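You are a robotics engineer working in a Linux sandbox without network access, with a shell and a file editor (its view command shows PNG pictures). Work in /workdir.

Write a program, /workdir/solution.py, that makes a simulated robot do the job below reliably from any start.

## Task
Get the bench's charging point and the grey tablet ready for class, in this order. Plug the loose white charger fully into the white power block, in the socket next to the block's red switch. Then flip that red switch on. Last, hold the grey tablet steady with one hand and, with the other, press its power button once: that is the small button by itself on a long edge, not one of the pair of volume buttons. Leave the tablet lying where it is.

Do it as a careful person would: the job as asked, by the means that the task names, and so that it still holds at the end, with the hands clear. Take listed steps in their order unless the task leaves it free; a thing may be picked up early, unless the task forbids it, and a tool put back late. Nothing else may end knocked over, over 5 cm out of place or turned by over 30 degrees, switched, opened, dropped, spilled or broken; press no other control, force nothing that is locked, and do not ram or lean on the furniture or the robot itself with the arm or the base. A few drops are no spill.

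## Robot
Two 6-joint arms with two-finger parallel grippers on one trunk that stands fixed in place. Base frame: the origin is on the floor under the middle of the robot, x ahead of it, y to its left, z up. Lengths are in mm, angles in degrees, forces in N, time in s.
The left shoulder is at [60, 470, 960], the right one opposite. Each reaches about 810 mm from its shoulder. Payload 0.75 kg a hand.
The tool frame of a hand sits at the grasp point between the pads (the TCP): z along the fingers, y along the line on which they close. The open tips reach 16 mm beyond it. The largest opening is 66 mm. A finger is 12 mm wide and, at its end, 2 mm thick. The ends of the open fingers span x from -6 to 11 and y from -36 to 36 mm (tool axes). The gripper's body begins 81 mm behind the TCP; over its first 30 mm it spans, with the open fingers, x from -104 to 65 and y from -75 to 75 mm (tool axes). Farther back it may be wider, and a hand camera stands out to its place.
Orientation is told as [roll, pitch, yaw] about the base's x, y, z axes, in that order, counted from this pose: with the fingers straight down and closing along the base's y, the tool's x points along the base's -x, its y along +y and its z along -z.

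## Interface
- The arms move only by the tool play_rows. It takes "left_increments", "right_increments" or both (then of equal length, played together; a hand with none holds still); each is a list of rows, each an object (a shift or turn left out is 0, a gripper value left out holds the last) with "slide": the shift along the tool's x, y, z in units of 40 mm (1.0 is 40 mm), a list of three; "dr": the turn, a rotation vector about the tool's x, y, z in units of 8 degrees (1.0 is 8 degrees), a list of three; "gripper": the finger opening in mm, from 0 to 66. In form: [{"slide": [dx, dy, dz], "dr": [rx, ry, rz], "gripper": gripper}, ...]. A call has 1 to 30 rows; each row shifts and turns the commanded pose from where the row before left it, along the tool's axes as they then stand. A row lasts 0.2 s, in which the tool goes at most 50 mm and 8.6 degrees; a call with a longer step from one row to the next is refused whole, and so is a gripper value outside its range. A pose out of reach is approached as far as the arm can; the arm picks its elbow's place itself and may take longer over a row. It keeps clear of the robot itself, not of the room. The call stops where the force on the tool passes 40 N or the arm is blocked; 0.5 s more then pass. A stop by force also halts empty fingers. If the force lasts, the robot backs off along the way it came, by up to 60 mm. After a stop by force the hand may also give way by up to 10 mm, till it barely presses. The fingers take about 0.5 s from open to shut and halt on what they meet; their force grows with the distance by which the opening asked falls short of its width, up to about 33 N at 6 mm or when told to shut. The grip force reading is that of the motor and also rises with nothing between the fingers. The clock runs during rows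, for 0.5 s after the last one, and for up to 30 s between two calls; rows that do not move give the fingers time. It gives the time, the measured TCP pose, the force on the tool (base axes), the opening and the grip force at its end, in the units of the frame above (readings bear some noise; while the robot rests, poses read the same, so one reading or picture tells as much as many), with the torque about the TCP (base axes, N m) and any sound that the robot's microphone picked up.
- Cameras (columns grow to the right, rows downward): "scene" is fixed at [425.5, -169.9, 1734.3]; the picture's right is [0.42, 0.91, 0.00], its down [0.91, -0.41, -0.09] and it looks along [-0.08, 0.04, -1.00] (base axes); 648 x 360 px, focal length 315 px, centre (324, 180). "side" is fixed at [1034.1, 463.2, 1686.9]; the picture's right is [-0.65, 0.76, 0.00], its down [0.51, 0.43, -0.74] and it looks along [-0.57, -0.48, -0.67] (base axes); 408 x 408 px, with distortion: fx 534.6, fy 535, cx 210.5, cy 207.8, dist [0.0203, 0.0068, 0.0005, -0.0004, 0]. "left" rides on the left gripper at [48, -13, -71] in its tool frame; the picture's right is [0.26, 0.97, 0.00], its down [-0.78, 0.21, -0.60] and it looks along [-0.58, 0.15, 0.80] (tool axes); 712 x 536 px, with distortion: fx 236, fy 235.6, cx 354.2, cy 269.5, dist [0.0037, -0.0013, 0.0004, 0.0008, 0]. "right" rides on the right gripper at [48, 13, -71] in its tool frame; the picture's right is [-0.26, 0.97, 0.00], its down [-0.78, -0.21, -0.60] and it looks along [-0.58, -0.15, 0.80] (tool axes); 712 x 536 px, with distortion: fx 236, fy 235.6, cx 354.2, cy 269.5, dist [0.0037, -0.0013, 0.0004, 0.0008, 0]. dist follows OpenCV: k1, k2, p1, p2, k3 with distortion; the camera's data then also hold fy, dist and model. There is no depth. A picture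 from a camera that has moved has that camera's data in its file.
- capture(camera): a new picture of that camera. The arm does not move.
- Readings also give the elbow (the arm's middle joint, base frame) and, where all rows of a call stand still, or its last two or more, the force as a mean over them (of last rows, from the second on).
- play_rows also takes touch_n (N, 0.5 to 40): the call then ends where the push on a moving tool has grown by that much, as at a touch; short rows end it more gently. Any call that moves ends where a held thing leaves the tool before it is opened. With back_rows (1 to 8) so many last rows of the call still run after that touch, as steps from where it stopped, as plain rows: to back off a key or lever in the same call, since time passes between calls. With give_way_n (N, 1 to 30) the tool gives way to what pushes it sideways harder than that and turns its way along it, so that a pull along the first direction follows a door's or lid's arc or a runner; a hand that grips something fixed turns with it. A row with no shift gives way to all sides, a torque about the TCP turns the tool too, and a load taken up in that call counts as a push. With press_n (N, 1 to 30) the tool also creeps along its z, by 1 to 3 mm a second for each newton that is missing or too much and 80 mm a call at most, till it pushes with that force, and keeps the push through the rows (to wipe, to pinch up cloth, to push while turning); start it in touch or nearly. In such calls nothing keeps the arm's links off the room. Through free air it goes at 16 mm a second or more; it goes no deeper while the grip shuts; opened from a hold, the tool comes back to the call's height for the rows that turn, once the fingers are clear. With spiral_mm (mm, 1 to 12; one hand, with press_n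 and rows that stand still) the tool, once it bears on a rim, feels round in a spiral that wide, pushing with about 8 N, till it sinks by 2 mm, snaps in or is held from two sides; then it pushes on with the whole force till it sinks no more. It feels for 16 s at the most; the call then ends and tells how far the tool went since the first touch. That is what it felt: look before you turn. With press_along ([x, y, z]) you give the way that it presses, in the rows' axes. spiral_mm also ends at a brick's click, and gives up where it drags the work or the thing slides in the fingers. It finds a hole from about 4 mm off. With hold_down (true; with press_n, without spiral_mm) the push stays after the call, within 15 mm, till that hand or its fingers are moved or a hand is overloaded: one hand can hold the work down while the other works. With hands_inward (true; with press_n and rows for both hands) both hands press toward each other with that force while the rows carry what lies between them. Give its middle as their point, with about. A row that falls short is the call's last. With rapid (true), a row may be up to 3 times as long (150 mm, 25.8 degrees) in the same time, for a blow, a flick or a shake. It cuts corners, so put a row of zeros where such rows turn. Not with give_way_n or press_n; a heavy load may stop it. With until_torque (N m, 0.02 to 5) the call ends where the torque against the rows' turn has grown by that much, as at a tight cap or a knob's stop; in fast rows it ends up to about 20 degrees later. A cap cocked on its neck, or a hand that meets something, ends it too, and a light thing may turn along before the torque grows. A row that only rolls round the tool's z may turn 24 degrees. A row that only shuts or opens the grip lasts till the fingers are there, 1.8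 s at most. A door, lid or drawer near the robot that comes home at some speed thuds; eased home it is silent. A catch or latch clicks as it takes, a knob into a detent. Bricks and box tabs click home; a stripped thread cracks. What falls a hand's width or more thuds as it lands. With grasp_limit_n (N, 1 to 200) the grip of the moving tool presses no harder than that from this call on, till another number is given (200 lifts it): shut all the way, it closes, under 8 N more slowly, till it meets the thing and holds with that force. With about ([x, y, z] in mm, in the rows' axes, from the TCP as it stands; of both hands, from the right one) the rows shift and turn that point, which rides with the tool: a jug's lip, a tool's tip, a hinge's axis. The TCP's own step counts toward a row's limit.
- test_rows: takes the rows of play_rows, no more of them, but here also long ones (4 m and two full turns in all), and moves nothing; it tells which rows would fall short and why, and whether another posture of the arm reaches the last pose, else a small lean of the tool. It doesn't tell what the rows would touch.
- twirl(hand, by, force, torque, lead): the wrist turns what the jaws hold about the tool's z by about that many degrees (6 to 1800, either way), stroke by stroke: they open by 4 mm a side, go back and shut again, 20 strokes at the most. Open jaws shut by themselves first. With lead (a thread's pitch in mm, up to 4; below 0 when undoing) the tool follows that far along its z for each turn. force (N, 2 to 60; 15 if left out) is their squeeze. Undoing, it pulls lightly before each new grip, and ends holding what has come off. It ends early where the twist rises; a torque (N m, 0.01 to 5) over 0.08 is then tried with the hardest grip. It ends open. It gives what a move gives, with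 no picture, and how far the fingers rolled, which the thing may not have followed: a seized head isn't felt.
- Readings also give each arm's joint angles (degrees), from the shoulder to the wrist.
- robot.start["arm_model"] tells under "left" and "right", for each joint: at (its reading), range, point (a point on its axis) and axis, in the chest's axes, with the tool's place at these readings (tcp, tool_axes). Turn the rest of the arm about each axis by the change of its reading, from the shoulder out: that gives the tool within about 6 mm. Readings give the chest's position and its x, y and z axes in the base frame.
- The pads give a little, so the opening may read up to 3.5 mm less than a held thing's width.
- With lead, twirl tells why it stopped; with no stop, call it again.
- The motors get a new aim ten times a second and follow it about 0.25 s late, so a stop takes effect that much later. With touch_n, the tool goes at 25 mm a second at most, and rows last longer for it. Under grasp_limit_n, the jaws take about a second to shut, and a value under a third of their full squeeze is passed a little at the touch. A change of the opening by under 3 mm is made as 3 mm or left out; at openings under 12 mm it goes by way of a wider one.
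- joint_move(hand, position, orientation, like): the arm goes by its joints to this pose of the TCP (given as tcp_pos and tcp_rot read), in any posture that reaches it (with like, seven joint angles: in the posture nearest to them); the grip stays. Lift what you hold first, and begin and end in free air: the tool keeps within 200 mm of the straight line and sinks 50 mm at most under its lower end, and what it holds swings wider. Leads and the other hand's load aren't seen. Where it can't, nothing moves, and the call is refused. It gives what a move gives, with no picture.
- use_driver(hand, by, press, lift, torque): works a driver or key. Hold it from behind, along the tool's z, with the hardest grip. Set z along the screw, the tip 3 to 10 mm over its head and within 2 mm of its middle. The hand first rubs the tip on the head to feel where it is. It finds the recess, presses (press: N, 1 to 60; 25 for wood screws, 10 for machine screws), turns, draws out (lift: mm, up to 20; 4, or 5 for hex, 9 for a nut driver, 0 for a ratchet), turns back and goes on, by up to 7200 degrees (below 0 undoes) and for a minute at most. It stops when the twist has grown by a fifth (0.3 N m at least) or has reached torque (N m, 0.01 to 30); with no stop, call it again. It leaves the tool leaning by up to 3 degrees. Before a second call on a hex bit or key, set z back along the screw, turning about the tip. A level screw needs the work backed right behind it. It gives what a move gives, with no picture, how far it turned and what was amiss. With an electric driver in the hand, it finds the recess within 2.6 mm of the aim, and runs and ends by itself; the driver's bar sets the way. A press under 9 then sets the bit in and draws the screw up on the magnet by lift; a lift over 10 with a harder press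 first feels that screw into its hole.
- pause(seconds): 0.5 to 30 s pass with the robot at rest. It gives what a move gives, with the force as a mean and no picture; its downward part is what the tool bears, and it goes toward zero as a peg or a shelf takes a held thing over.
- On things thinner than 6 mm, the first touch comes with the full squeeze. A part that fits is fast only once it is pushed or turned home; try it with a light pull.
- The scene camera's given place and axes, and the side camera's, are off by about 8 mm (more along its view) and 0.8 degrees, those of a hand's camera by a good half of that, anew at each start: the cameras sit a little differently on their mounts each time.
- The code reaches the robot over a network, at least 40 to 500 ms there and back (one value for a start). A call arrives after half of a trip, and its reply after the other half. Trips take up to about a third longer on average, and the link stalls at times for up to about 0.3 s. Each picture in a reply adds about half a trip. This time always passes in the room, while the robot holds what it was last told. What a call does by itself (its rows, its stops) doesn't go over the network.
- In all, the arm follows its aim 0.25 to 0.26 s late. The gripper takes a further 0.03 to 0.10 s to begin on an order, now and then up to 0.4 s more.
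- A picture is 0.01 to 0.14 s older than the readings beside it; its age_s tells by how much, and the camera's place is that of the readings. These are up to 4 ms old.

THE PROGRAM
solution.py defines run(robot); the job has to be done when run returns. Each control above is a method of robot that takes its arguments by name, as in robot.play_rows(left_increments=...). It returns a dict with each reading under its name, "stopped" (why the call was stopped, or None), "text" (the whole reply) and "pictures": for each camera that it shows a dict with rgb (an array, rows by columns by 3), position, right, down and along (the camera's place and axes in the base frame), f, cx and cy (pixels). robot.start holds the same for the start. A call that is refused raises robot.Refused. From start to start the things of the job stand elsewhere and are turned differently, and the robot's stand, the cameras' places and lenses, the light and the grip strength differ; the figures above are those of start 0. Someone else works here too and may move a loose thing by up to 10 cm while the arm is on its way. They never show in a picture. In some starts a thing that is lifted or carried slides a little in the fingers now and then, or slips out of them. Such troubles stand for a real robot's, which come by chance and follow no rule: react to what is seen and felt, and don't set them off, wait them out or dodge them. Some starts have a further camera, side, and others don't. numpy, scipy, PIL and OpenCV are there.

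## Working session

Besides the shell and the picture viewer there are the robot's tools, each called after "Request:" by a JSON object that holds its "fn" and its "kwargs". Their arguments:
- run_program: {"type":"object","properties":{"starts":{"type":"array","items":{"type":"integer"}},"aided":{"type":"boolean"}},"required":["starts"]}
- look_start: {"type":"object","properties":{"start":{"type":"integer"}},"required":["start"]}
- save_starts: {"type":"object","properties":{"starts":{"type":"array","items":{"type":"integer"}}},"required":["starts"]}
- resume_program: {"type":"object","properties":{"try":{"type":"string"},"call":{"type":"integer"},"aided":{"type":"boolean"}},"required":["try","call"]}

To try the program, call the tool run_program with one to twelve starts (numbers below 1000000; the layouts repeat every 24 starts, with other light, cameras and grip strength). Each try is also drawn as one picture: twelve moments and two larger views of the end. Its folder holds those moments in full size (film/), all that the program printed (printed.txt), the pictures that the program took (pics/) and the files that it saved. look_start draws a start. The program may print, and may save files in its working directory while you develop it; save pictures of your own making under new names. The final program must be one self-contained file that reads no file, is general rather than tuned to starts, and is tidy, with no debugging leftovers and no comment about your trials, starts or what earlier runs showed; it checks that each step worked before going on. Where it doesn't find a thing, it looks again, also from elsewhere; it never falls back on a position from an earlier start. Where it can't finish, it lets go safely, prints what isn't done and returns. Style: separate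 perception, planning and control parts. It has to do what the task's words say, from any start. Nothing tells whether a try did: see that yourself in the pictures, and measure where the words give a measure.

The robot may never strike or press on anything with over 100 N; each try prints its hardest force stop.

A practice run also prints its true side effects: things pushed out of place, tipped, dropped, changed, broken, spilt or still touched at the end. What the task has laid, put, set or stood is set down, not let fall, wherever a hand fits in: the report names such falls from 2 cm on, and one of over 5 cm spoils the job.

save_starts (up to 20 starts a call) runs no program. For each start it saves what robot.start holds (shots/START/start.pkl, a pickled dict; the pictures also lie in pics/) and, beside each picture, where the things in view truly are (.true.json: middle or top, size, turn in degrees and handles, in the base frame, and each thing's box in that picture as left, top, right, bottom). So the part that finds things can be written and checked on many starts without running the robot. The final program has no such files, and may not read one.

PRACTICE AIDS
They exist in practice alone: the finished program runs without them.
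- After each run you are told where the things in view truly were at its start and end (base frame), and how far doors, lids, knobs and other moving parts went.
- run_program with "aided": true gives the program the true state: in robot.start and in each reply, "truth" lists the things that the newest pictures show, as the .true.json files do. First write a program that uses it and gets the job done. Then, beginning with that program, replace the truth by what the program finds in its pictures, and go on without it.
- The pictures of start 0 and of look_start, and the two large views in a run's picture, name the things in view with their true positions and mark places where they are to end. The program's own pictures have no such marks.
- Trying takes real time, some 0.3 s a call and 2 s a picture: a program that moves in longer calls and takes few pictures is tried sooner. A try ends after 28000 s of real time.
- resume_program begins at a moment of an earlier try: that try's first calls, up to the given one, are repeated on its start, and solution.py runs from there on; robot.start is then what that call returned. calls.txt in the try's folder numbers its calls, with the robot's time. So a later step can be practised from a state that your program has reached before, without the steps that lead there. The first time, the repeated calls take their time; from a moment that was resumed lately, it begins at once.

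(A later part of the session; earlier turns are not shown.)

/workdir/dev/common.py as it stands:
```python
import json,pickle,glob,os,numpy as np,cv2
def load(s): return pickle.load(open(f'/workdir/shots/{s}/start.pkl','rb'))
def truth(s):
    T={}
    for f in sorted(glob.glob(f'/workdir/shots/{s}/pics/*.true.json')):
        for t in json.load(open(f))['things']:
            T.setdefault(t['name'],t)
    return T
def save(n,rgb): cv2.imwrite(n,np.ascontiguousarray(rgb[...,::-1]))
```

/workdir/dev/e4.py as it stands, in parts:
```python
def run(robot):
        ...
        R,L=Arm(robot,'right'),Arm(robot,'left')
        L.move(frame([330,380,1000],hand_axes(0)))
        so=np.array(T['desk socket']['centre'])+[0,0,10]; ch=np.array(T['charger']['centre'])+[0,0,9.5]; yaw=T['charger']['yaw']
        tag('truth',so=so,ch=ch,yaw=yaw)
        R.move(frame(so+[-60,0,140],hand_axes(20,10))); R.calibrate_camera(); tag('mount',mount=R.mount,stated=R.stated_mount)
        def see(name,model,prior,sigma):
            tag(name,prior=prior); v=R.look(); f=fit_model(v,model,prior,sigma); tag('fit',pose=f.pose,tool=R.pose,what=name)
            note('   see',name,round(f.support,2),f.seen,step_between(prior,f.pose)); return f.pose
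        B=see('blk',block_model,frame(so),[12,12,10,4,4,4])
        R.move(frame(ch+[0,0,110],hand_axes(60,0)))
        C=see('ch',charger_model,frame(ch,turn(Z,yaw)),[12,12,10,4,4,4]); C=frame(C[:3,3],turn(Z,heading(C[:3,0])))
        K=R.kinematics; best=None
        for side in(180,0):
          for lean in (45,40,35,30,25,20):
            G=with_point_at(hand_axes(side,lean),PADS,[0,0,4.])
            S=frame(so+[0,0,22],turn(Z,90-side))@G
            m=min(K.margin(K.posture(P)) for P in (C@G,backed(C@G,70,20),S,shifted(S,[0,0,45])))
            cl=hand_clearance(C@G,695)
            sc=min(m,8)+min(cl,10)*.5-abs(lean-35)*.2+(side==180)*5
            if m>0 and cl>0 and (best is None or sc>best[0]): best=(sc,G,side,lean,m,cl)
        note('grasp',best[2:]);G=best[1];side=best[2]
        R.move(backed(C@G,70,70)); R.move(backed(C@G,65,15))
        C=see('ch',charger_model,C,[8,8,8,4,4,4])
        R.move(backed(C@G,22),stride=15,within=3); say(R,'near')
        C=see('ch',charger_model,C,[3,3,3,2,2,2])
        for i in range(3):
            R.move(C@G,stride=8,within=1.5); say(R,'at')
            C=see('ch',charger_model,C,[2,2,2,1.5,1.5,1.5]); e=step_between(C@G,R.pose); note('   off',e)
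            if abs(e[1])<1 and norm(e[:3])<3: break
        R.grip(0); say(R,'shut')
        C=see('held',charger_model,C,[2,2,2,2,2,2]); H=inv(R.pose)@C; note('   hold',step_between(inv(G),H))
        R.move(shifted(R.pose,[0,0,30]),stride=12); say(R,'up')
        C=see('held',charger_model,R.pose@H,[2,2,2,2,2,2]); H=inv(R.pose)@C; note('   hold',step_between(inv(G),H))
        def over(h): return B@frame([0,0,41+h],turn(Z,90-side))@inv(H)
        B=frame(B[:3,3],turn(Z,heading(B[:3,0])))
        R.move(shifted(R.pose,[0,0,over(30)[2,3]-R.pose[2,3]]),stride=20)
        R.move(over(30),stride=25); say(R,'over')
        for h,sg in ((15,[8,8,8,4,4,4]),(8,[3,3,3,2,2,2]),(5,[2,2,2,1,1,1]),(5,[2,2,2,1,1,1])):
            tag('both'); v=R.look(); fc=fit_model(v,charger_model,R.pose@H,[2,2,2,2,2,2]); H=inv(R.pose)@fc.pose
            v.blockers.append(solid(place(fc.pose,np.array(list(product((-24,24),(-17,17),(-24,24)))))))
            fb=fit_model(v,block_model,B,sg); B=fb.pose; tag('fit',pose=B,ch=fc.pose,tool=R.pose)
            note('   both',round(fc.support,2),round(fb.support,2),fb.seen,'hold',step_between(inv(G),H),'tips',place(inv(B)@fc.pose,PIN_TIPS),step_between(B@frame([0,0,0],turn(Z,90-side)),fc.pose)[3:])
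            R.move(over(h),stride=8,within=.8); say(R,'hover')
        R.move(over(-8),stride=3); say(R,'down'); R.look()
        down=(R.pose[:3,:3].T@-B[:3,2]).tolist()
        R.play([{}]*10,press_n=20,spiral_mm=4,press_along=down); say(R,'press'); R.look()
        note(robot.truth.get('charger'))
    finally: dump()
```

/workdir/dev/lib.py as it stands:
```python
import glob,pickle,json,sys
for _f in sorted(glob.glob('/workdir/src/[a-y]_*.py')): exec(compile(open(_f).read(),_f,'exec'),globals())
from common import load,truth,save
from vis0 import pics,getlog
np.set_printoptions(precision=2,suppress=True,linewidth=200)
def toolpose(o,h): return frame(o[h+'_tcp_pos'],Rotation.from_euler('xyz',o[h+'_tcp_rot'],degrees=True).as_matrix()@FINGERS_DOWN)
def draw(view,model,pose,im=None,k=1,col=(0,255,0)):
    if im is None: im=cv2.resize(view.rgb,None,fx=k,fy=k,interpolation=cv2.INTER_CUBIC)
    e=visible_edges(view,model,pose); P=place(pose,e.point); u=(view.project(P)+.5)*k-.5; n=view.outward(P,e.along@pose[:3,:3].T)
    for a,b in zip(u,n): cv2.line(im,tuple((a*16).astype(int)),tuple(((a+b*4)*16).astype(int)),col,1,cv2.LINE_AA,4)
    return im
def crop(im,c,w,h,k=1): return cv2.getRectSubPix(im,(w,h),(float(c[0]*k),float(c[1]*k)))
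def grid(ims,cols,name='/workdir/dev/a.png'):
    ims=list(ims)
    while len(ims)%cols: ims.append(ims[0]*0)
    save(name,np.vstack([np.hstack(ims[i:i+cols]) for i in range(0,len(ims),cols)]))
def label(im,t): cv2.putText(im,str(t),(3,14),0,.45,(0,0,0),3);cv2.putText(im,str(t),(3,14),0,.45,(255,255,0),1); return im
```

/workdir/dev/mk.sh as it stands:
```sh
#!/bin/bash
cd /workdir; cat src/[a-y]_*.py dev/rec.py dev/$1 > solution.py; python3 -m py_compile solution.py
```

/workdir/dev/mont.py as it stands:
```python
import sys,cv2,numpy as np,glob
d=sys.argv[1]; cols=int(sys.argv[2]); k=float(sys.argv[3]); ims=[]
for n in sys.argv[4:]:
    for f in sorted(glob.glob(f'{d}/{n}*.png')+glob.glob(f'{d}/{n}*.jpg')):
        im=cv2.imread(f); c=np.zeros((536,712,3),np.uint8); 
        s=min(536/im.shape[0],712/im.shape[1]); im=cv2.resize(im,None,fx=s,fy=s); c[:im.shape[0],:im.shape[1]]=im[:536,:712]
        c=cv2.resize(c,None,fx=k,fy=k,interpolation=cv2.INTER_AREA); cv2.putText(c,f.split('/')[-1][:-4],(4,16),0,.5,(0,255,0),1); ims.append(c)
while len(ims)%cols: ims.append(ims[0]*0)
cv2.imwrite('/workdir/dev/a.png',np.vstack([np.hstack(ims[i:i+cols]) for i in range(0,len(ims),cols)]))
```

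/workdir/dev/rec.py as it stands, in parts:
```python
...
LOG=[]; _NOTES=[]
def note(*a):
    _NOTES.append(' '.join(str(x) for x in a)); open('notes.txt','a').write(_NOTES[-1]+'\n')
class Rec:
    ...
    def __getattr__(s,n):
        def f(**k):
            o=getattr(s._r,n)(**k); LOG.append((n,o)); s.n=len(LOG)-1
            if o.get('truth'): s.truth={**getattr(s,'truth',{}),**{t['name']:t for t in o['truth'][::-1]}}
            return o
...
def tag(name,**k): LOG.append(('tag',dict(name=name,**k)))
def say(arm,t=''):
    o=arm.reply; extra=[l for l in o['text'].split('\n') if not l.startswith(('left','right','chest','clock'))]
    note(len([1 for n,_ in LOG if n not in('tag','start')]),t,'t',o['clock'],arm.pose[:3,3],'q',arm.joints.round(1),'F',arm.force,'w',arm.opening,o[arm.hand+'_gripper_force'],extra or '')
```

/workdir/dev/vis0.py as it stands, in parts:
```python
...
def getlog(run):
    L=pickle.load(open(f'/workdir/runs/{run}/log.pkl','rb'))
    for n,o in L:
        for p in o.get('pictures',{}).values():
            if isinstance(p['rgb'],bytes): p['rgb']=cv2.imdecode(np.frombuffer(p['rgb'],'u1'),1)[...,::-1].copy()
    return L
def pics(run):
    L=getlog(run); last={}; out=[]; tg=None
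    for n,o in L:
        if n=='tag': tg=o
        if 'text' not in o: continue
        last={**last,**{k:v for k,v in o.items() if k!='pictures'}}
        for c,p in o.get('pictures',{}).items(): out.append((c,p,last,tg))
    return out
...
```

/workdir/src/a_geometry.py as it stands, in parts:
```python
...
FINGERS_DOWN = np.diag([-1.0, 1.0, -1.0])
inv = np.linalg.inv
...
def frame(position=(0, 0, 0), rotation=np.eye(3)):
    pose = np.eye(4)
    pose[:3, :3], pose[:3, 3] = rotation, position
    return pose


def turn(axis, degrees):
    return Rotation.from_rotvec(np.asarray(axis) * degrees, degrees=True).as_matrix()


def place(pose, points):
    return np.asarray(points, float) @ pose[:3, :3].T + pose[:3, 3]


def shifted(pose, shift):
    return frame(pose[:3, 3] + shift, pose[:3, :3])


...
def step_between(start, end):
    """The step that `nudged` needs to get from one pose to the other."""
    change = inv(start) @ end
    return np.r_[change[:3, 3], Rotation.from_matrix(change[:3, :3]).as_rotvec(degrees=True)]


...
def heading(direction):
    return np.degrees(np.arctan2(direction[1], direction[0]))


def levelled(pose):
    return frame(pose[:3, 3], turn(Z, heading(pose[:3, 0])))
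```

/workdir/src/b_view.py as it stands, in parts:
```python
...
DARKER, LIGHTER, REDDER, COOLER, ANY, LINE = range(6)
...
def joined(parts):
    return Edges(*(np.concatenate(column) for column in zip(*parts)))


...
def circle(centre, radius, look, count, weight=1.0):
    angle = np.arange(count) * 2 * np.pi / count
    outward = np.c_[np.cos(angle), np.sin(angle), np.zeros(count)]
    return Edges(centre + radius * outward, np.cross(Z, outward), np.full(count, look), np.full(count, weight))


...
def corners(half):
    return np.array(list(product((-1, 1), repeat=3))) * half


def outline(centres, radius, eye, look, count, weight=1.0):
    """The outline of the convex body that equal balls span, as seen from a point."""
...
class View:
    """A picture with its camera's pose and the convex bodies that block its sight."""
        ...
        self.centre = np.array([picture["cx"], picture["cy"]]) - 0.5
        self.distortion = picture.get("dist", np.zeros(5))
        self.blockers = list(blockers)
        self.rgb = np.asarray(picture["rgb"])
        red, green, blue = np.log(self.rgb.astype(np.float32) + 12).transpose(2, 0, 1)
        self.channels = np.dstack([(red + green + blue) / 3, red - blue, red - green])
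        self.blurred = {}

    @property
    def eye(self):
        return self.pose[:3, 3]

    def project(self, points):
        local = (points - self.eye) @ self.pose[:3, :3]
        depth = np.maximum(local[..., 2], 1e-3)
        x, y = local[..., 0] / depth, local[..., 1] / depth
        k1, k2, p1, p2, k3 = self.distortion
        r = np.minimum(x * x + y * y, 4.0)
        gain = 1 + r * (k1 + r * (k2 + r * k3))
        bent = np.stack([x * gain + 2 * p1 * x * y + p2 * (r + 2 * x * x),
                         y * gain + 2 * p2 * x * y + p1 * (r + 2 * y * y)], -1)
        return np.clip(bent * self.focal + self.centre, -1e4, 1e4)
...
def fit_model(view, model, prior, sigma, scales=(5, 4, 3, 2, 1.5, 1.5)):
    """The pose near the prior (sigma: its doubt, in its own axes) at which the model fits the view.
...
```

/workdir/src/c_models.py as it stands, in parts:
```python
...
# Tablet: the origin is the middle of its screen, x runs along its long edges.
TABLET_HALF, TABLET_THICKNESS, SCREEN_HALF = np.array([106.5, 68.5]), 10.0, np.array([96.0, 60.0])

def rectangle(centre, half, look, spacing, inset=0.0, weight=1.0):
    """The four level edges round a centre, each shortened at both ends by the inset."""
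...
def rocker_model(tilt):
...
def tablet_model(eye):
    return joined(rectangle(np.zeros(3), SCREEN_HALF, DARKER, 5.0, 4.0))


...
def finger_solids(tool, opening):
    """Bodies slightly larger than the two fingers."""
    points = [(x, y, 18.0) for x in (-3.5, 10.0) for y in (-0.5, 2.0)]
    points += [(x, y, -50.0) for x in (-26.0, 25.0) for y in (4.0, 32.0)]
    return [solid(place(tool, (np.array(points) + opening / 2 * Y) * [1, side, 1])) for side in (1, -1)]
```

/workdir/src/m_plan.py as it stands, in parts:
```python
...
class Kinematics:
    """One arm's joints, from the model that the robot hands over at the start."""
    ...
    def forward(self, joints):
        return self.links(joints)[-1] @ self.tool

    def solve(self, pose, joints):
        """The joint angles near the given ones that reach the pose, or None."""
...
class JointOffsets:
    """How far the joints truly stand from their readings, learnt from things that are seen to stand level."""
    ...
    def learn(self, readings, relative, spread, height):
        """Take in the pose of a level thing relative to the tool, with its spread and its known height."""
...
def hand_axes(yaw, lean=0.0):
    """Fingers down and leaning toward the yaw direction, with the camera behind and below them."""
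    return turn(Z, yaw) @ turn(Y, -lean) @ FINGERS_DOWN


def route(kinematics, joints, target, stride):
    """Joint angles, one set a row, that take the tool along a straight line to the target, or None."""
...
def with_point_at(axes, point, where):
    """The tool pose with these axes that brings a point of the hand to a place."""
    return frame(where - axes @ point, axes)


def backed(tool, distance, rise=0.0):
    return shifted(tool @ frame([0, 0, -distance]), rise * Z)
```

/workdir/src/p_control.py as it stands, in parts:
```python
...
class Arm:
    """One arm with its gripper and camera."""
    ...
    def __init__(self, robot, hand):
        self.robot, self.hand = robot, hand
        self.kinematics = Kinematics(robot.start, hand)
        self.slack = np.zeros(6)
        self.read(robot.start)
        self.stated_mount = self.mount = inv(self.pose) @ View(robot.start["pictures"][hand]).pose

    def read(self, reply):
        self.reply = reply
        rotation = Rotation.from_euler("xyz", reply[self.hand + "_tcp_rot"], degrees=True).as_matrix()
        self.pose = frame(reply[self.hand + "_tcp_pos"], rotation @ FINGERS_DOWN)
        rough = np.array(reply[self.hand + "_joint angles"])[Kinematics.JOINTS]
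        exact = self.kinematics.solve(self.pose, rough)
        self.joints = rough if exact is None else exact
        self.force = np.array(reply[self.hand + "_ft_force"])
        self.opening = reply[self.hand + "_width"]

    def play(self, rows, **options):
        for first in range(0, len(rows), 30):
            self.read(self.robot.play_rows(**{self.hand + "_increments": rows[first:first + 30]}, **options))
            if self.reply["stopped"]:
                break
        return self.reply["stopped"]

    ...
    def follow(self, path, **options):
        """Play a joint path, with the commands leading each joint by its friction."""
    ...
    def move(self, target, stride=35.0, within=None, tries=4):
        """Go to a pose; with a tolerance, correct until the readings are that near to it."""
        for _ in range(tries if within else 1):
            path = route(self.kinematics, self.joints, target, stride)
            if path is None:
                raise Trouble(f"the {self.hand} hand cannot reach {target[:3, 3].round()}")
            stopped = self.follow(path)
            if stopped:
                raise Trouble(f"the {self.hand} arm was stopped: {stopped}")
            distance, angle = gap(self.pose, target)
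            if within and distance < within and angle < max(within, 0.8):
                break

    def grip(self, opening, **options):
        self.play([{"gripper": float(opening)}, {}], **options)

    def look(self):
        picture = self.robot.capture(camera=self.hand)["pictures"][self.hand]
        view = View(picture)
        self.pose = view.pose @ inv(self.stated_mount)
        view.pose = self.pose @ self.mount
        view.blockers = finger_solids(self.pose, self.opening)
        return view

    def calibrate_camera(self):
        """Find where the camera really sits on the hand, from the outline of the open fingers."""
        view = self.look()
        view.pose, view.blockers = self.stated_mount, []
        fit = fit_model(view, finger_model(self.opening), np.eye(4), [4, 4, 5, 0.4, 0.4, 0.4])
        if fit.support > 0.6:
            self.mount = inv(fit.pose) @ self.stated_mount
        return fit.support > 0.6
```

```bash
cd /workdir; python3 - <<'E'
s=open('src/p_control.py').read()
s=s.replace('''        self.slack = np.zeros(6)
        self.read(robot.start)
        self.stated_mount''','''        self.offsets = JointOffsets(self.kinematics)
        self.slack = np.zeros(6)
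        self.read(robot.start)
        self.stated_mount''')
s=s.replace('''        self.pose = frame(reply[self.hand + "_tcp_pos"], rotation @ FINGERS_DOWN)
        rough = np.array(reply[self.hand + "_joint angles"])[Kinematics.JOINTS]
        exact = self.kinematics.solve(self.pose, rough)
        self.joints = rough if exact is None else exact
''','''        rough = np.array(reply[self.hand + "_joint angles"])[Kinematics.JOINTS]
        exact = self.kinematics.solve(frame(reply[self.hand + "_tcp_pos"], rotation @ FINGERS_DOWN), rough)
        self.joints = rough if exact is None else exact
''')
s=s.replace('''    def play(self, rows''','''    @property
    def pose(self):
        """Where the tool truly is, as far as is known."""
        return self.kinematics.forward(self.joints + self.offsets.values)

    def play(self, rows''')
s=s.replace('''            path = route(self.kinematics, self.joints, target, stride)
''','''            path = route(self.kinematics, self.joints + self.offsets.values, target, stride)
''').replace("self.follow(path)","self.follow([joints - self.offsets.values for joints in path])")
s=s.replace('''        self.pose = view.pose @ inv(self.stated_mount)
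''','')
s=s.replace('''    def calibrate_camera''','''    def learn(self, fit, height):
        """Better the joint offsets from a thing just seen standing level; gives its corrected pose."""
        relative = inv(self.pose) @ fit.pose
        self.offsets.learn(self.joints, relative, fit.spread, height)
        return self.pose @ relative

    def calibrate_camera''')
open('src/p_control.py','w').write(s)
s=open('dev/rec.py').read()
s=s.replace("o=getattr(s._r,n)(**k); LOG","o=getattr(s._r,n)(**k); o['args']=k; LOG")
s+='''
_follow=Arm.follow
def _f(self,path,**k):
    q0,s0=self.joints.copy(),self.slack.copy(); r=_follow(self,path,**k); tag('follow',hand=self.hand,q0=q0,s0=s0,goal=path[-1],q=self.joints.copy(),slack=self.slack.copy(),n=len(path),k=k); return r
Arm.follow=_f
'''
open('dev/rec.py','w').write(s)
s=open('dev/e4.py').read()
s=s.replace('''        def see(name,model,prior,sigma):''','''        def see(name,model,prior,sigma,height=None):''').replace("step_between(prior,f.pose)); return f.pose","step_between(prior,f.pose)); return R.learn(f,height) if height else f.pose")
s=s.replace("frame(so),[12,12,10,4,4,4])","frame(so),[12,12,10,4,4,4],756)").replace("[12,12,10,4,4,4]); C=frame(C[:3,3],turn(Z,heading(C[:3,0])))","[12,12,8,2,2,4],746); C=levelled(C)")
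s=s.replace("C=see('ch',charger_model,C,[8,8,8,4,4,4])","C=levelled(see('ch',charger_model,C,[8,8,6,2,2,4],746))").replace("C=see('ch',charger_model,C,[3,3,3,2,2,2])","C=levelled(see('ch',charger_model,C,[3,3,3,1,1,2]))").replace("C=see('ch',charger_model,C,[2,2,2,1.5,1.5,1.5])","C=levelled(see('ch',charger_model,C,[2,2,2,1,1,1.5]))")
s=s.replace("fc=fit_model(v,charger_model,R.pose@H,[2,2,2,2,2,2])","fc=fit_model(v,charger_model,R.pose@H,[1,.5,1,.5,1,.5])").replace("[8,8,8,4,4,4]),(8","[8,8,8,2,2,3]),(8")
s=s.replace("R.move(over(-8),stride=3); say(R,'down'); R.look()","R.move(over(-4),stride=3); say(R,'down'); R.look()")
open('dev/e4.py','w').write(s)
E
dev/mk.sh e4.py
cat > dev/fol.py <<'E'
from lib import *
for n,o in getlog(sys.argv[1]):
    if n=='tag' and o['name']=='follow' and o['hand']=='right': print(str(o['n']).rjust(2),'want',np.array2string(o['goal']-o['q0'],formatter={'float':'{:6.2f}'.format}),'err',np.array2string(o['q']-o['goal'],formatter={'float':'{:5.2f}'.format}),'slack',np.array2string(o['slack'],formatter={'float':'{:5.2f}'.format}))
E
```

```text
(no output)
```

Request:
{"fn": "run_program", "kwargs": {"starts": [0], "aided": true}}

```text
start 0: the program ran to its end; ended at 60 s after 40 calls; force stops 0; side effects: charger is still touched; picture: runs/010_start0/film.png
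truly, at the start (base frame, mm): charger middle [291.0, -62.0, 736.0], turned -65.0 degrees; desk socket middle [627.0, -285.0, 746.0], turned -90.0 degrees; power block switch middle [547.0, -280.0, 748.0], turned to -12.0 degrees (shut -12.0, open 12.0); tablet middle [340.0, 70.0, 710.0], turned 90.0 degrees; grey tablet power button middle [418.0, 2.0, 712.0], slid to -0.0 (shut 0.0, open 0.0); charging plug middle [465.0, 51.0, 708.0], turned 0.0 degrees; charging lead middle [452.0, -59.0, 711.0]
truly, at the end (base frame, mm): charger middle [627.0, -283.0, 775.0], turned -90.0 degrees; desk socket middle [627.0, -285.0, 746.0], turned -90.0 degrees; power block switch middle [547.0, -280.0, 748.0], turned to -12.0 degrees (shut -12.0, open 12.0); tablet middle [340.0, 70.0, 710.0], turned 90.0 degrees; charging lead middle [590.0, -105.0, 714.0]; spray bottle trigger middle [780.0, 13.0, 930.0], turned to -0.0 degrees (shut 0.0, open 20.0); spray bottle middle [780.0, 50.0, 840.0], turned 90.0 degrees; charging plug middle [465.0, 51.0, 708.0], turned 0.0 degrees; tablet middle [510.0, 565.0, 710.0], turned 176.0 degrees; grey tablet volume down button middle [306.0, 2.0, 712.0], slid to -0.0 (shut 0.0, open 0.0)
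truly, parts that move: power block switch turns from -12 (shut) to 12 (open) degrees: -12 at the start, -12 to -12 on the way, -12 at the end; grey tablet power button slides from 0 (shut) to 0 (open) mm: -0 at the start, -0 to -0 on the way, -0 at the end; spray bottle trigger turns from 0 (shut) to 20 (open) degrees: -0 at the start, -0 to -0 on the way, -0 at the end; grey tablet volume up button slides from 0 (shut) to 0 (open) mm: -0 at the start, -0 to -0 on the way, -0 at the end; grey tablet volume down button slides from 0 (shut) to 0 (open) mm: -0 at the start, -0 to -0 on the way, -0 at the end
```

```bash
cd /workdir; d=$(ls -d runs/* | tail -1); cat $d/notes.txt; cd dev; python3 fol.py $(basename $d)
```

```text
   see blk 0.92 141 [ 3.17 -7.16 -2.08 -4.39 -1.3   1.63]
   see ch 0.95 120 [-8.53 -0.52 -4.03 -0.19 -3.01 -0.56]
grasp (180, 35, np.float64(10.095148754852673), np.float64(41.007085437694286))
   see ch 0.76 128 [ 1.48 -0.04  4.83  1.07  0.11  1.28]
11 near t 19.2 [289.97 -60.89 779.74] q [  47.7   34.8  105.8   51.6   39.7 -113.8] F [ 8.  10.4 -9.8] w 66.0 0.0 
   see ch 0.73 129 [-2.43 -0.33 -2.25 -0.88  0.62  0.55]
14 at t 22.8 [282.91 -48.99 758.71] q [  49.5   38.4  104.    53.5   37.9 -114.6] F [-6.8 -7.3  1. ] w 66.0 0.1 
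   see ch 0.62 130 [ 0.49 -0.03  0.47 -0.48  1.27 -0.9 ]
   off [-0.3  -0.45  1.43 -0.44  0.08 -0.69]
16 shut t 24.9 [282.03 -48.53 759.24] q [  49.6   38.4  103.8   53.2   38.2 -114.2] F [-6.9 -8.7  1.2] w 29.1 33.1 
   see held 0.65 128 [-0.05  0.1   0.33 -1.21  1.93 -0.31]
   hold [ 1.79  0.33  0.79 -0.97  2.02 -1.2 ]
18 up t 27.2 [282.19 -46.96 788.04] q [  49.7   34.5  104.    49.5   40.3 -109.6] F [ 6.5 10.1 -9.9] w 29.1 32.8 
   see held 0.71 130 [ 0.63 -0.24  0.32 -0.57 -0.75 -0.26]
   hold [ 2.42  0.08  1.1  -1.55  1.27 -1.44]
21 over t 33.8 [ 618.73 -273.25  830.67] q [  8.7  54.9  52.6  30.7  71.7 -95.5] F [-26.   -3.2   0.9] w 29.1 32.5 
   both 0.67 0.89 104 hold [ 1.98  0.3   0.97 -1.48  1.47 -1.33] tips [-4.93 -6.81 17.86] [0.09 0.87 0.75]
26 hover t 39.1 [ 621.82 -265.9   825.2 ] q [  9.6  56.7  49.9  29.5  72.1 -92.8] F [-3.4  0.5 -8.5] w 29.1 32.8 
   both 0.68 0.9 107 hold [ 1.97  0.32  0.9  -1.3   1.36 -1.21] tips [-2.1  -0.78 12.87] [-0.54 -0.44  0.37]
31 hover t 43.9 [ 624.94 -265.55  822.19] q [  9.5  56.8  50.5  30.2  70.5 -93.5] F [-9.9 -1.8  2.8] w 29.1 32.4 
   both 0.67 0.93 108 hold [ 1.87  0.36  0.72 -1.04  1.64 -1.2 ] tips [1.59 0.63 8.88] [ 0.52  0.4  -0.31]
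34 hover t 47.0 [ 624.44 -265.99  818.64] q [  9.6  57.4  49.8  29.5  71.  -93.1] F [-20.2  -4.3   1.8] w 29.1 32.6 
   both 0.71 0.93 106 hold [ 1.67  0.35  0.92 -1.17  2.4  -1.2 ] tips [0.49 0.7  5.76] [ 0.15  0.71 -0.08]
36 hover t 48.8 [ 624.5  -266.19  818.45] q [  9.9  57.6  49.1  28.5  71.5 -92.3] F [-26.   -4.4   1.6] w 29.1 32.4 
37 down t 50.4 [ 625.26 -265.39  812.06] q [  9.9  58.3  49.   28.8  70.8 -93.1] F [-0.9 -0.3  6.1] w 29.1 32.7 
39 press t 59.0 [ 624.96 -262.55  798.74] q [  9.9  59.1  50.3  30.1  68.5 -93.3] F [-11.8  -1.2   0.5] w 29.1 32.6 ['the right tool went since the first touch: [-1.1, 2.7, -13.1]', 'stopped in row 10 (right hand): it sank and bears again, or is held from two sides; the commanded pose is now the measured one']
{'name': 'charger', 'centre': [627.0, -283.0, 775.0], 'size': [44.0, 30.0, 63.0], 'yaw': -90.0, 'tilt': 3, 'foot_top_z': [742.0, 808.0]}
 6 want [ -1.36  24.34  -7.44   0.03 -27.57 -21.26] err [ 0.21  0.02  1.28  0.19 -0.60  0.12] slack [-0.15  1.18 -0.40  0.05  0.25 -0.30]
10 want [ 40.21  -3.92  13.64  -3.88  -0.28  -0.14] err [-0.45  0.50 -0.24 -1.92 -0.24  0.85] slack [ 0.15  0.70 -0.16  0.30  0.35 -0.30]
15 want [-15.81 -10.78  19.51  44.64 -12.03 -98.72] err [ 0.13  0.41 -0.37  0.19 -0.68 -0.26] slack [-0.15 -1.20  0.40  0.11  0.33 -0.04]
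 2 want [  0.25   6.91   2.30   6.21  -5.81  -8.75] err [ 0.07 -0.14  0.28  0.22 -0.52 -0.36] slack [ 0.08  1.20  0.12  0.08  0.17  0.06]
 4 want [  2.90   7.57  -2.25   5.71  -4.23  -6.04] err [ 0.08  0.43 -0.51 -0.27 -0.32  0.57] slack [ 0.07  0.77  0.11  0.30 -0.03 -0.30]
 1 want [ -0.08  -0.43   0.51   0.28   0.31  -0.57] err [ 0.07  0.24 -0.41  0.30  0.07 -0.50] slack [-0.15 -1.20  0.40 -0.00  0.28  0.20]
 4 want [  1.79   3.54  -1.71   1.91  -1.65  -1.02] err [-0.21  0.07  0.50  0.78 -0.28 -1.28] slack [ 0.15  1.13 -0.40 -0.30 -0.07  0.30]
 1 want [  0.21  -0.07  -0.50  -0.78   0.28   1.28] err [ 0.09  0.11 -0.13 -0.06 -0.14  0.18] slack [ 0.06  0.51 -0.27 -0.24  0.35  0.12]
 3 want [ -0.00  -4.30   0.41  -4.02   2.16   5.16] err [ 0.06  0.35 -0.29  0.35 -0.02 -0.55] slack [-0.00 -1.20  0.40 -0.30  0.35  0.30]
 3 want [ -0.00  -6.65  -0.53  -6.22   4.48   8.38] err [-0.03 -0.11 -0.25 -0.23  0.03  0.53] slack [ 0.15 -1.09 -0.15 -0.07  0.32 -0.23]
17 want [-41.11  27.20 -52.20 -13.04  27.69   5.28] err [ 0.12  0.05  1.64  0.66 -0.80 -0.09] slack [-0.15  1.15 -0.40 -0.30  0.35  0.30]
 2 want [  0.94   1.65  -3.01  -1.16   0.24   2.56] err [-0.17  0.15 -0.45  0.18  0.44 -0.01] slack [ 0.15  1.05  0.05 -0.30 -0.09  0.30]
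 1 want [  0.17  -0.15   0.46  -0.18  -0.44   0.01] err [ 0.04  0.34 -0.71 -0.24  0.33  0.07] slack [ 0.11 -0.49  0.40 -0.06 -0.35  0.23]
 1 want [ -0.04  -0.34   0.71   0.24  -0.33  -0.06] err [ 0.03  0.15  0.21  0.30 -0.28 -0.44] slack [-0.15 -1.20  0.19  0.00 -0.07  0.16]
 1 want [ -0.03  -0.15  -0.20  -0.30   0.28   0.44] err [ 0.02  0.11  0.24 -0.05  0.18  0.09] slack [-0.15 -1.20 -0.40 -0.25  0.17  0.21]
 1 want [ -0.08   0.21   0.72   0.65  -1.38  -0.77] err [-0.02 -0.20  0.58  0.03 -0.30 -0.31] slack [-0.13  0.71 -0.18  0.27 -0.05  0.01]
 1 want [  0.02   0.20  -0.58  -0.03   0.29   0.31] err [-0.05 -0.23  0.73  0.13  0.03 -0.43] slack [ 0.04  1.20 -0.40 -0.09  0.32  0.30]
 1 want [  0.05   0.23  -0.73  -0.12  -0.03   0.43] err [-0.04 -0.12 -0.26 -0.10  0.28  0.25] slack [ 0.15  1.20 -0.14 -0.20 -0.19  0.05]
 1 want [  0.04   0.13   0.25   0.10  -0.28  -0.24] err [-0.02 -0.15 -0.04  0.06 -0.29  0.12] slack [ 0.15  1.20  0.40  0.24 -0.06 -0.30]
 1 want [  0.07   0.58  -0.54  -0.42   0.52   0.20] err [-0.09 -0.05  0.16  0.31 -0.30  0.01] slack [ 0.15  1.20 -0.40 -0.30  0.35  0.29]
 1 want [  0.09   0.05  -0.16  -0.31   0.30  -0.01] err [ 0.04  0.03 -0.21 -0.27  0.01  0.17] slack [ 0.11  1.17 -0.19 -0.03  0.34  0.07]
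 1 want [  0.20   0.14  -0.39  -0.80   0.28   0.57] err [ 0.03  0.09 -0.35 -0.25  0.23  0.18] slack [ 0.12  1.11 -0.05 -0.05  0.12  0.12]
 4 want [ -0.03   0.67   0.65   0.45  -1.09  -0.81] err [ 0.05  0.02 -0.66 -0.12  0.39  0.06] slack [-0.15  1.18  0.40  0.30 -0.35 -0.30]
```

```bash
cd /workdir; d=$(ls -d runs/* | tail -1); python3 dev/mont.py $d/pics 3 0.75 $(ls $d/pics | grep png | tail -3 | cut -c1-3); python3 - <<E
import cv2,glob,numpy as np
a=cv2.imread('dev/a.png'); print(sorted(glob.glob('$d/film/*'))); f=cv2.imread('$d/film.png'); print(f.shape)
f=f[f.shape[0]*3//5:]; f=cv2.resize(f,(a.shape[1],int(f.shape[0]*a.shape[1]/f.shape[1]))); cv2.imwrite('dev/a.png',np.vstack([a,f]))
E
```

```text
['runs/010_start0/film/00_0s.png', 'runs/010_start0/film/01_5s.png', 'runs/010_start0/film/02_15s.png', 'runs/010_start0/film/03_20s.png', 'runs/010_start0/film/04_25s.png', 'runs/010_start0/film/05_34s.png', 'runs/010_start0/film/06_34s.png', 'runs/010_start0/film/07_39s.png', 'runs/010_start0/film/08_44s.png', 'runs/010_start0/film/09_50s.png', 'runs/010_start0/film/10_59s.png', 'runs/010_start0/film/11_60s.png']
(1000, 1280, 3)
```

View /workdir/dev/a.png

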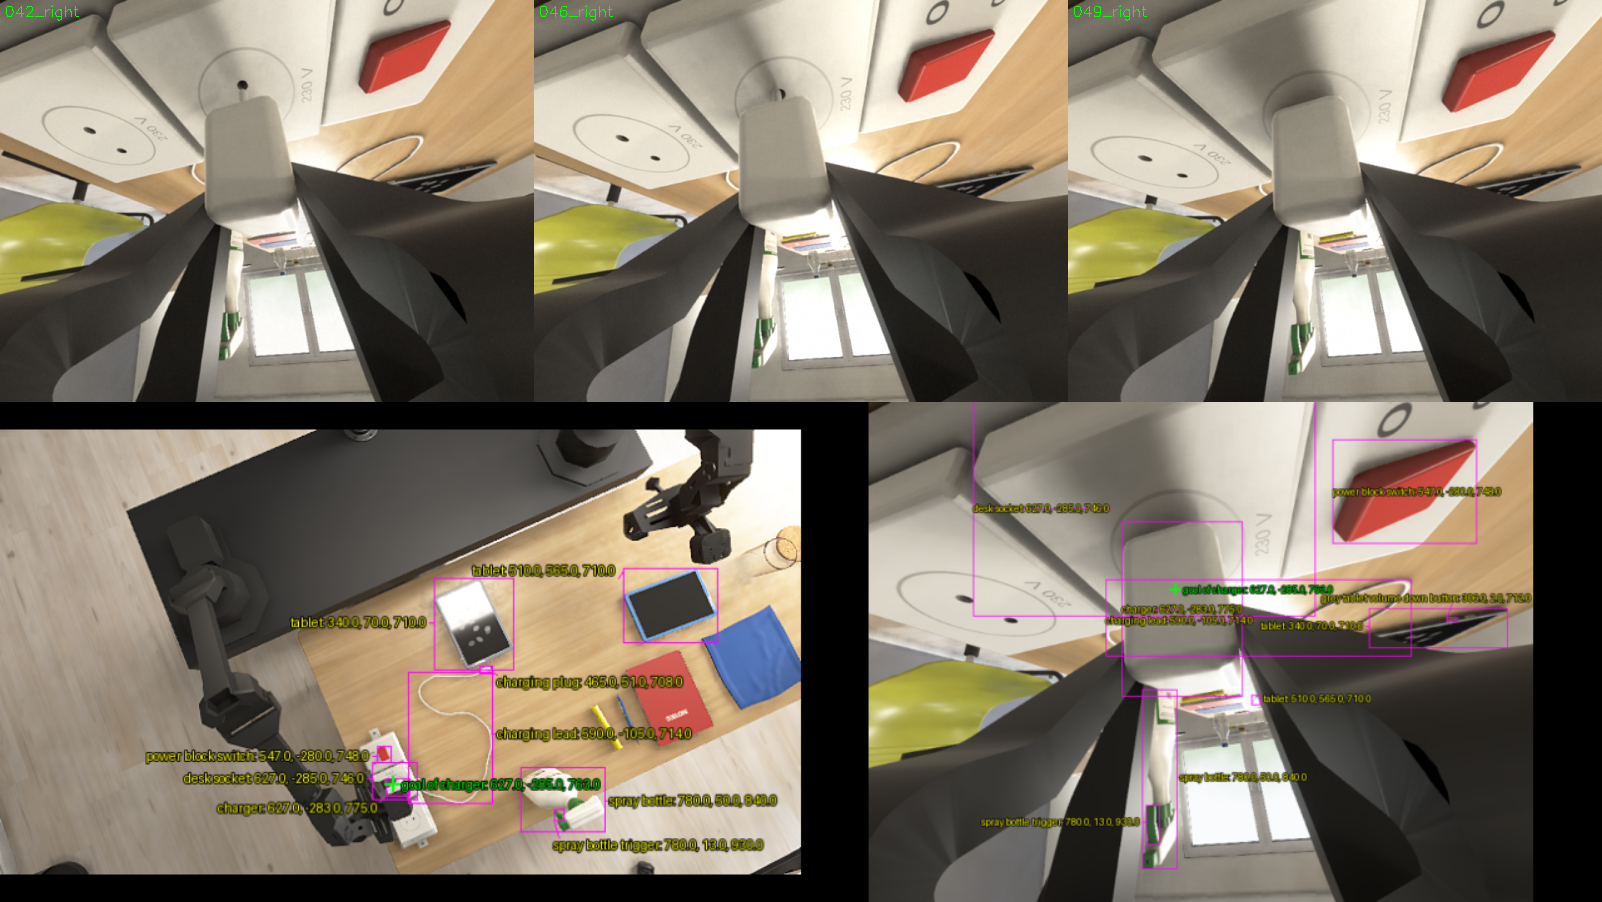

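```bash
cd /workdir/dev; cat > t5.py <<'E'
from lib import *
runs=sorted(r.split('/')[-1] for r in glob.glob('/workdir/runs/00[78]_*'))
ims=[]
for run in runs:
    L=getlog(run); tags={o['name']:o for n,o in L if n=='tag'}
    T=tags['truth']; mount=tags['mount']['mount']; stated=tags['mount']['stated']
    for c,p,o,tg in pics(run):
        if c!='right' or tg is None or tg['name']!='tab': continue
        v=View(p); tool=v.pose@inv(stated); v.pose=tool@mount; v.blockers=finger_solids(tool,o['right_width'])
        prior=frame(T['tb']); f=fit_model(v,tablet_model,prior,[12,12,6,3,3,3]); print(run,f.support,f.seen,step_between(prior,f.pose),f.spread)
        x,y=np.meshgrid(np.arange(-120,120,1/3),np.arange(80,-85,-1/3))
        im=cv2.remap(v.rgb,v.project(place(f.pose,np.dstack([x,y,0*x]))).astype('f4'),None,cv2.INTER_CUBIC)
        for hx,hy,col in((96,60,(0,255,0)),(106.5,68.5,(255,0,0))):
            for sx in(-1,1):
                for sy in(-1,1): cv2.drawMarker(im,(int((sx*hx+120)*3),int((80-sy*hy)*3)),col,0,14)
        ims.append(label(im,run))
grid(ims[:4],2)
print([ (t['name'],t) for t in truth(1).values() if 'tablet' in t['name']])
E
python3 t5.py
```

```text
007_start1 0.8847600675442002 88 [ 1.34 -1.04  3.34  0.89  0.64  0.44] [0.42 0.38 0.55 0.42 0.83 0.36]
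008_start19 0.9705882352941176 68 [-9.58  4.44  5.75  2.29  1.69  2.32] [1.05 2.4  3.82 1.57 0.91 0.45]
008_start2 0.8738917544647887 91 [ 3.02  0.9   4.57 -2.29 -2.36 -0.72] [0.39 0.44 0.56 0.39 0.76 0.4 ]
008_start3 0.8484234691976191 91 [ -7.91 -19.59   9.62   7.73   0.33   0.04] [0.75 0.52 0.86 1.11 1.48 0.47]
008_start6 0.79530070574729 91 [-12.92 -18.49  14.17   5.99   0.79  -1.77] [0.85 0.59 0.93 1.52 1.77 0.51]
[('tablet', {'name': 'tablet', 'centre': [340.0, 70.0, 710.0], 'size': [138.0, 10.0, 213.0], 'yaw': 90.0, 'tilt': 90, 'foot_top_z': [705.0, 715.0], 'box': [313, -1, 455, 210]}), ('grey tablet power button', {'name': 'grey tablet power button', 'centre': [418.0, 2.0, 712.0], 'handles': [[418.0, 0.0, 712.0]], 'moves': 'slides', 'axis': [0.0, 1.0, 0.0], 'now': -0.0, 'shut_open': [0.0, 0.0]})]
```

View /workdir/dev/a.png

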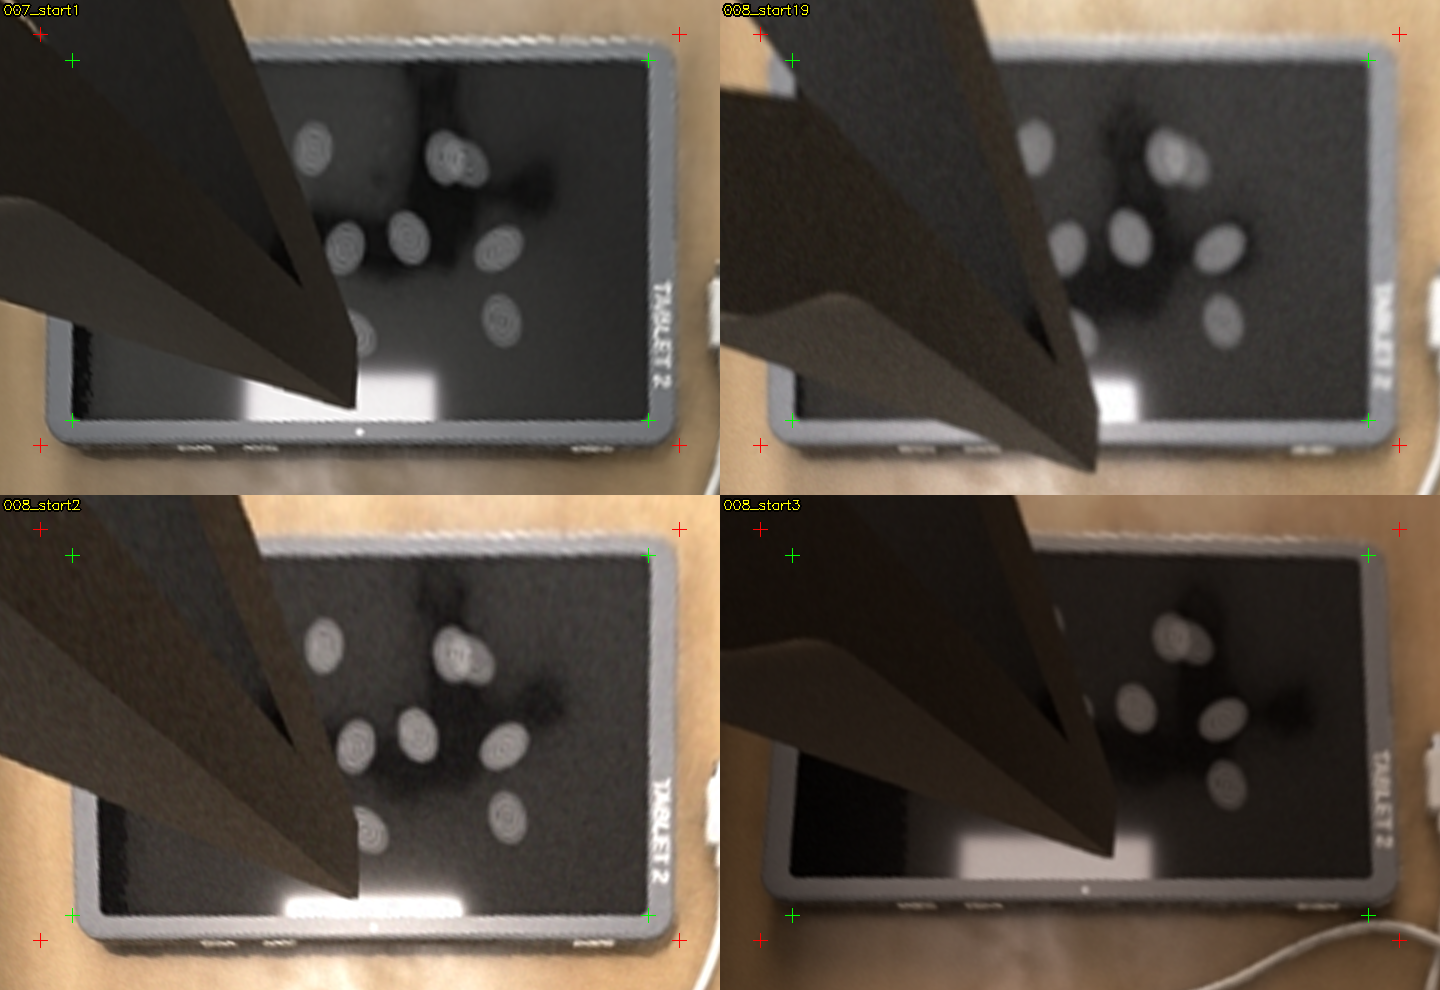

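```bash
cd /workdir; python3 - <<'E'
s=open('src/c_models.py').read()
s=s.replace('''TABLET_HALF, TABLET_THICKNESS, SCREEN_HALF = np.array([106.5, 68.5]), 10.0, np.array([96.0, 60.0])''','''TABLET_HALF, TABLET_ROUNDING, TABLET_THICKNESS = np.array([106.5, 68.7]), 10.0, 10.0
SCREEN_HALF, BUTTON_DEPTH = np.array([97.5, 61.0]), 3.0''')
s=s.replace('''    return joined(rectangle(np.zeros(3), SCREEN_HALF, DARKER, 5.0, 4.0))
''','''    arc = circle(np.zeros(3), TABLET_ROUNDING - 1.5, ANY, 12).point
    core = corners(np.r_[TABLET_HALF - TABLET_ROUNDING, TABLET_THICKNESS / 2 - 1.5]) - TABLET_THICKNESS / 2 * Z
    rim = (core[:, None] + arc)[(core[:, None, :2] * arc[:, :2]).min(-1) > -1e-6]
    return joined(rectangle(np.zeros(3), SCREEN_HALF, DARKER, 6.0, 3.0) + [outline(rim, 1.5, eye, COOLER, 90, 0.7)])
''')
open('src/c_models.py','w').write(s)
s=open('dev/e4.py').read()
s=s.replace('''        note(robot.truth.get('charger'))
''','''        note(robot.truth.get('charger'))
        R.slack*=0
        for n in (15,15):
            R.play([{}]*n,press_n=30,press_along=down); say(R,'press30'); R.look(); note(robot.truth.get('charger'))
        R.grip(66); say(R,'open'); R.look(); note(robot.truth.get('charger'))
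        R.move(backed(R.pose,45,10),stride=12); say(R,'back'); R.look(); note(robot.truth.get('charger'))
        R.move(shifted(R.pose,[0,0,50]))
        tip=np.array([3.3,0,16.8]); ax=hand_axes(20,20); on=place(B,[-70,5,0])
        R.grip(0)
        R.move(with_point_at(ax,tip,on+[-10,0,45]),within=3); 
        B=see('rocker',rocker_model(-12),B,[8,8,8,1,1,2]); on=place(B,[-70,5,0])
        R.move(with_point_at(ax,tip,on+[0,0,15]),within=2); 
        B=see('rocker',rocker_model(-12),B,[3,3,3,1,1,2]); on=place(B,[-70,5,0])
        R.move(with_point_at(ax,tip,on+[0,0,5]),within=2); say(R,'above')
        R.play([{}]*8,press_n=8,press_along=(R.pose[:3,:3].T@-Z).tolist()); say(R,'flip'); R.look(); note(robot.truth.get('power block switch'))
        R.move(with_point_at(ax,tip,on+[-10,0,45])); say(R,'off');R.look(); note(robot.truth.get('power block switch'))
        R.move(shifted(R.pose,[-50,0,60]))
        Tb=frame([so[0]-287,so[1]+355,715.])
        R.move(frame(place(Tb,[30,-60,130]),hand_axes(80,25)))
        Tb=see('tab',tablet_model,Tb,[12,12,6,2,2,3],715)
        L.calibrate_camera()
        L.move(frame(place(Tb,[0,180,200]),hand_axes(-90,20)))
        R.move(frame(place(Tb,[70,-130,100]),hand_axes(90,25)))
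        L.move(frame(place(Tb,[30,60,110]),hand_axes(-90,25)))
        tag('ltab'); v=L.look(); f=fit_model(v,tablet_model,Tb,[12,12,8,4,4,3]); TL=L.learn(f,715); note('left',f.support,step_between(Tb,TL),L.offsets.values)
        hold=with_point_at(hand_axes(-90,35),[8.4,0,16.8],place(TL,[50,50,0]))
        L.move(shifted(hold,[0,0,25]),within=3); L.move(shifted(hold,[0,0,5]),stride=8); say(L,'hover'); L.look()
        L.play([{}]*10,press_n=10,hold_down=True,press_along=(L.pose[:3,:3].T@-Z).tolist()); say(L,'hold'); L.look()
        ax=hand_axes(90,23); lead=np.array([-1.8,0,16.8])
        def at(d,h): return with_point_at(Tb[:3,:3]@ax,lead,place(Tb,[78.5,-70-d,-4.5+h]))
        R.move(at(40,30),within=3); Tb=levelled(see('tab',tablet_model,Tb,[4,4,4,1,1,1]))
        R.move(at(25,5),within=2); Tb=levelled(see('tab',tablet_model,Tb,[2,2,2,1,1,1]))
        R.move(at(20,0),within=1); say(R,'pre'); Tb=levelled(see('tab',tablet_model,Tb,[2,2,2,1,1,1]))
        for d in (10,5,2,-1,-4,-7,-10):
            R.move(at(d,0),stride=3); say(R,'d%d '%d+str(place(inv(Tb)@R.pose,lead))); R.look(); note('   ',robot.truth.get('grey tablet power button',{}).get('now'))
        R.move(at(25,5),stride=10); say(R,'back'); R.look()
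        R.move(at(60,100)); L.move(shifted(L.pose,[0,30,100]));R.look(); robot.capture(camera='scene')
''')
open('dev/e4.py','w').write(s)
E
dev/mk.sh e4.py; cd dev; python3 t5.py | head -5
```

```text
007_start1 0.7878892563707461 144 [0.68 0.94 0.59 0.69 0.34 0.27] [0.4  0.41 0.62 0.4  0.71 0.33]
008_start19 0.8873941123424933 116 [-10.51   6.76   2.92   2.02   1.08   1.9 ] [0.47 0.59 0.81 0.5  0.86 0.46]
008_start2 0.7909240938227179 146 [ 4.48  7.79 -5.98  0.27 -2.55 -0.63] [0.39 0.45 0.62 0.4  0.67 0.33]
008_start3 0.7776000000000001 146 [-7.77 -4.72  1.37  0.39  1.93  0.52] [0.43 0.38 0.52 0.46 0.83 0.35]
008_start6 0.7631792376317924 144 [-11.93  -3.39   5.78   0.74   3.94  -1.07] [0.46 0.38 0.51 0.5  0.86 0.35]
```

Request:
{"fn": "run_program", "kwargs": {"starts": [0], "aided": true}}

```text
start 0: the program crashed; ended at 143 s after 112 calls; force stops 3, the hardest at 40 N; side effects: tablet is still touched; picture: runs/011_start0/film.png
truly, at the start (base frame, mm): charger middle [291.0, -62.0, 736.0], turned -65.0 degrees; desk socket middle [627.0, -285.0, 746.0], turned -90.0 degrees; power block switch middle [547.0, -280.0, 748.0], turned to -12.0 degrees (shut -12.0, open 12.0); tablet middle [340.0, 70.0, 710.0], turned 90.0 degrees; grey tablet power button middle [418.0, 2.0, 712.0], slid to -0.0 (shut 0.0, open 0.0); charging plug middle [465.0, 51.0, 708.0], turned 0.0 degrees; charging lead middle [452.0, -59.0, 711.0]
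truly, at the end (base frame, mm): charger middle [627.0, -285.0, 771.0], turned -90.0 degrees; desk socket middle [627.0, -285.0, 746.0], turned -90.0 degrees; power block switch middle [547.0, -280.0, 748.0], turned to -12.0 degrees (shut -12.0, open 12.0); tablet middle [342.0, 75.0, 710.0], turned 93.0 degrees; charging plug middle [465.0, 51.0, 708.0], turned 0.0 degrees; grey tablet volume down button middle [311.0, 5.0, 712.0], slid to -0.0 (shut 0.0, open 0.0); charging lead middle [591.0, -105.0, 714.0]; highlighter middle [721.0, 265.0, 713.0], turned 95.0 degrees; spray bottle middle [780.0, 50.0, 840.0], turned 90.0 degrees; pen middle [730.0, 325.0, 710.0], turned -4.0 degrees; highlighter cap middle [766.0, 270.0, 713.0], turned 95.0 degrees; spray bottle trigger middle [780.0, 13.0, 930.0], turned to -0.0 degrees (shut 0.0, open 20.0)
truly, parts that move: power block switch turns from -12 (shut) to 12 (open) degrees: -12 at the start, -12 to -12 on the way, -12 at the end; grey tablet power button slides from 0 (shut) to 0 (open) mm: -0 at the start, -0 to -0 on the way, -0 at the end; spray bottle trigger turns from 0 (shut) to 20 (open) degrees: -0 at the start, -0 to -0 on the way, -0 at the end; grey tablet volume up button slides from 0 (shut) to 0 (open) mm: -0 at the start, -0 to -0 on the way, -0 at the end; grey tablet volume down button slides from 0 (shut) to 0 (open) mm: -0 at the start, -0 to -0 on the way, -0 at the end
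Traceback (most recent call last):
  File "solution.py", line 730, in run
    R.move(at(25,5),stride=10); say(R,'back'); R.look()
    ~~~~~~^^^^^^^^^^^^^^^^^^^^
  File "solution.py", line 589, in move
    raise Trouble(f"the {self.hand} arm was stopped: {stopped}")
<run_path>.Trouble: the right arm was stopped: stopped in row 4 (left hand): the force on the tool passed its limit at 40 N (the readings are from after the stop); the commanded pose is now the measured one
```

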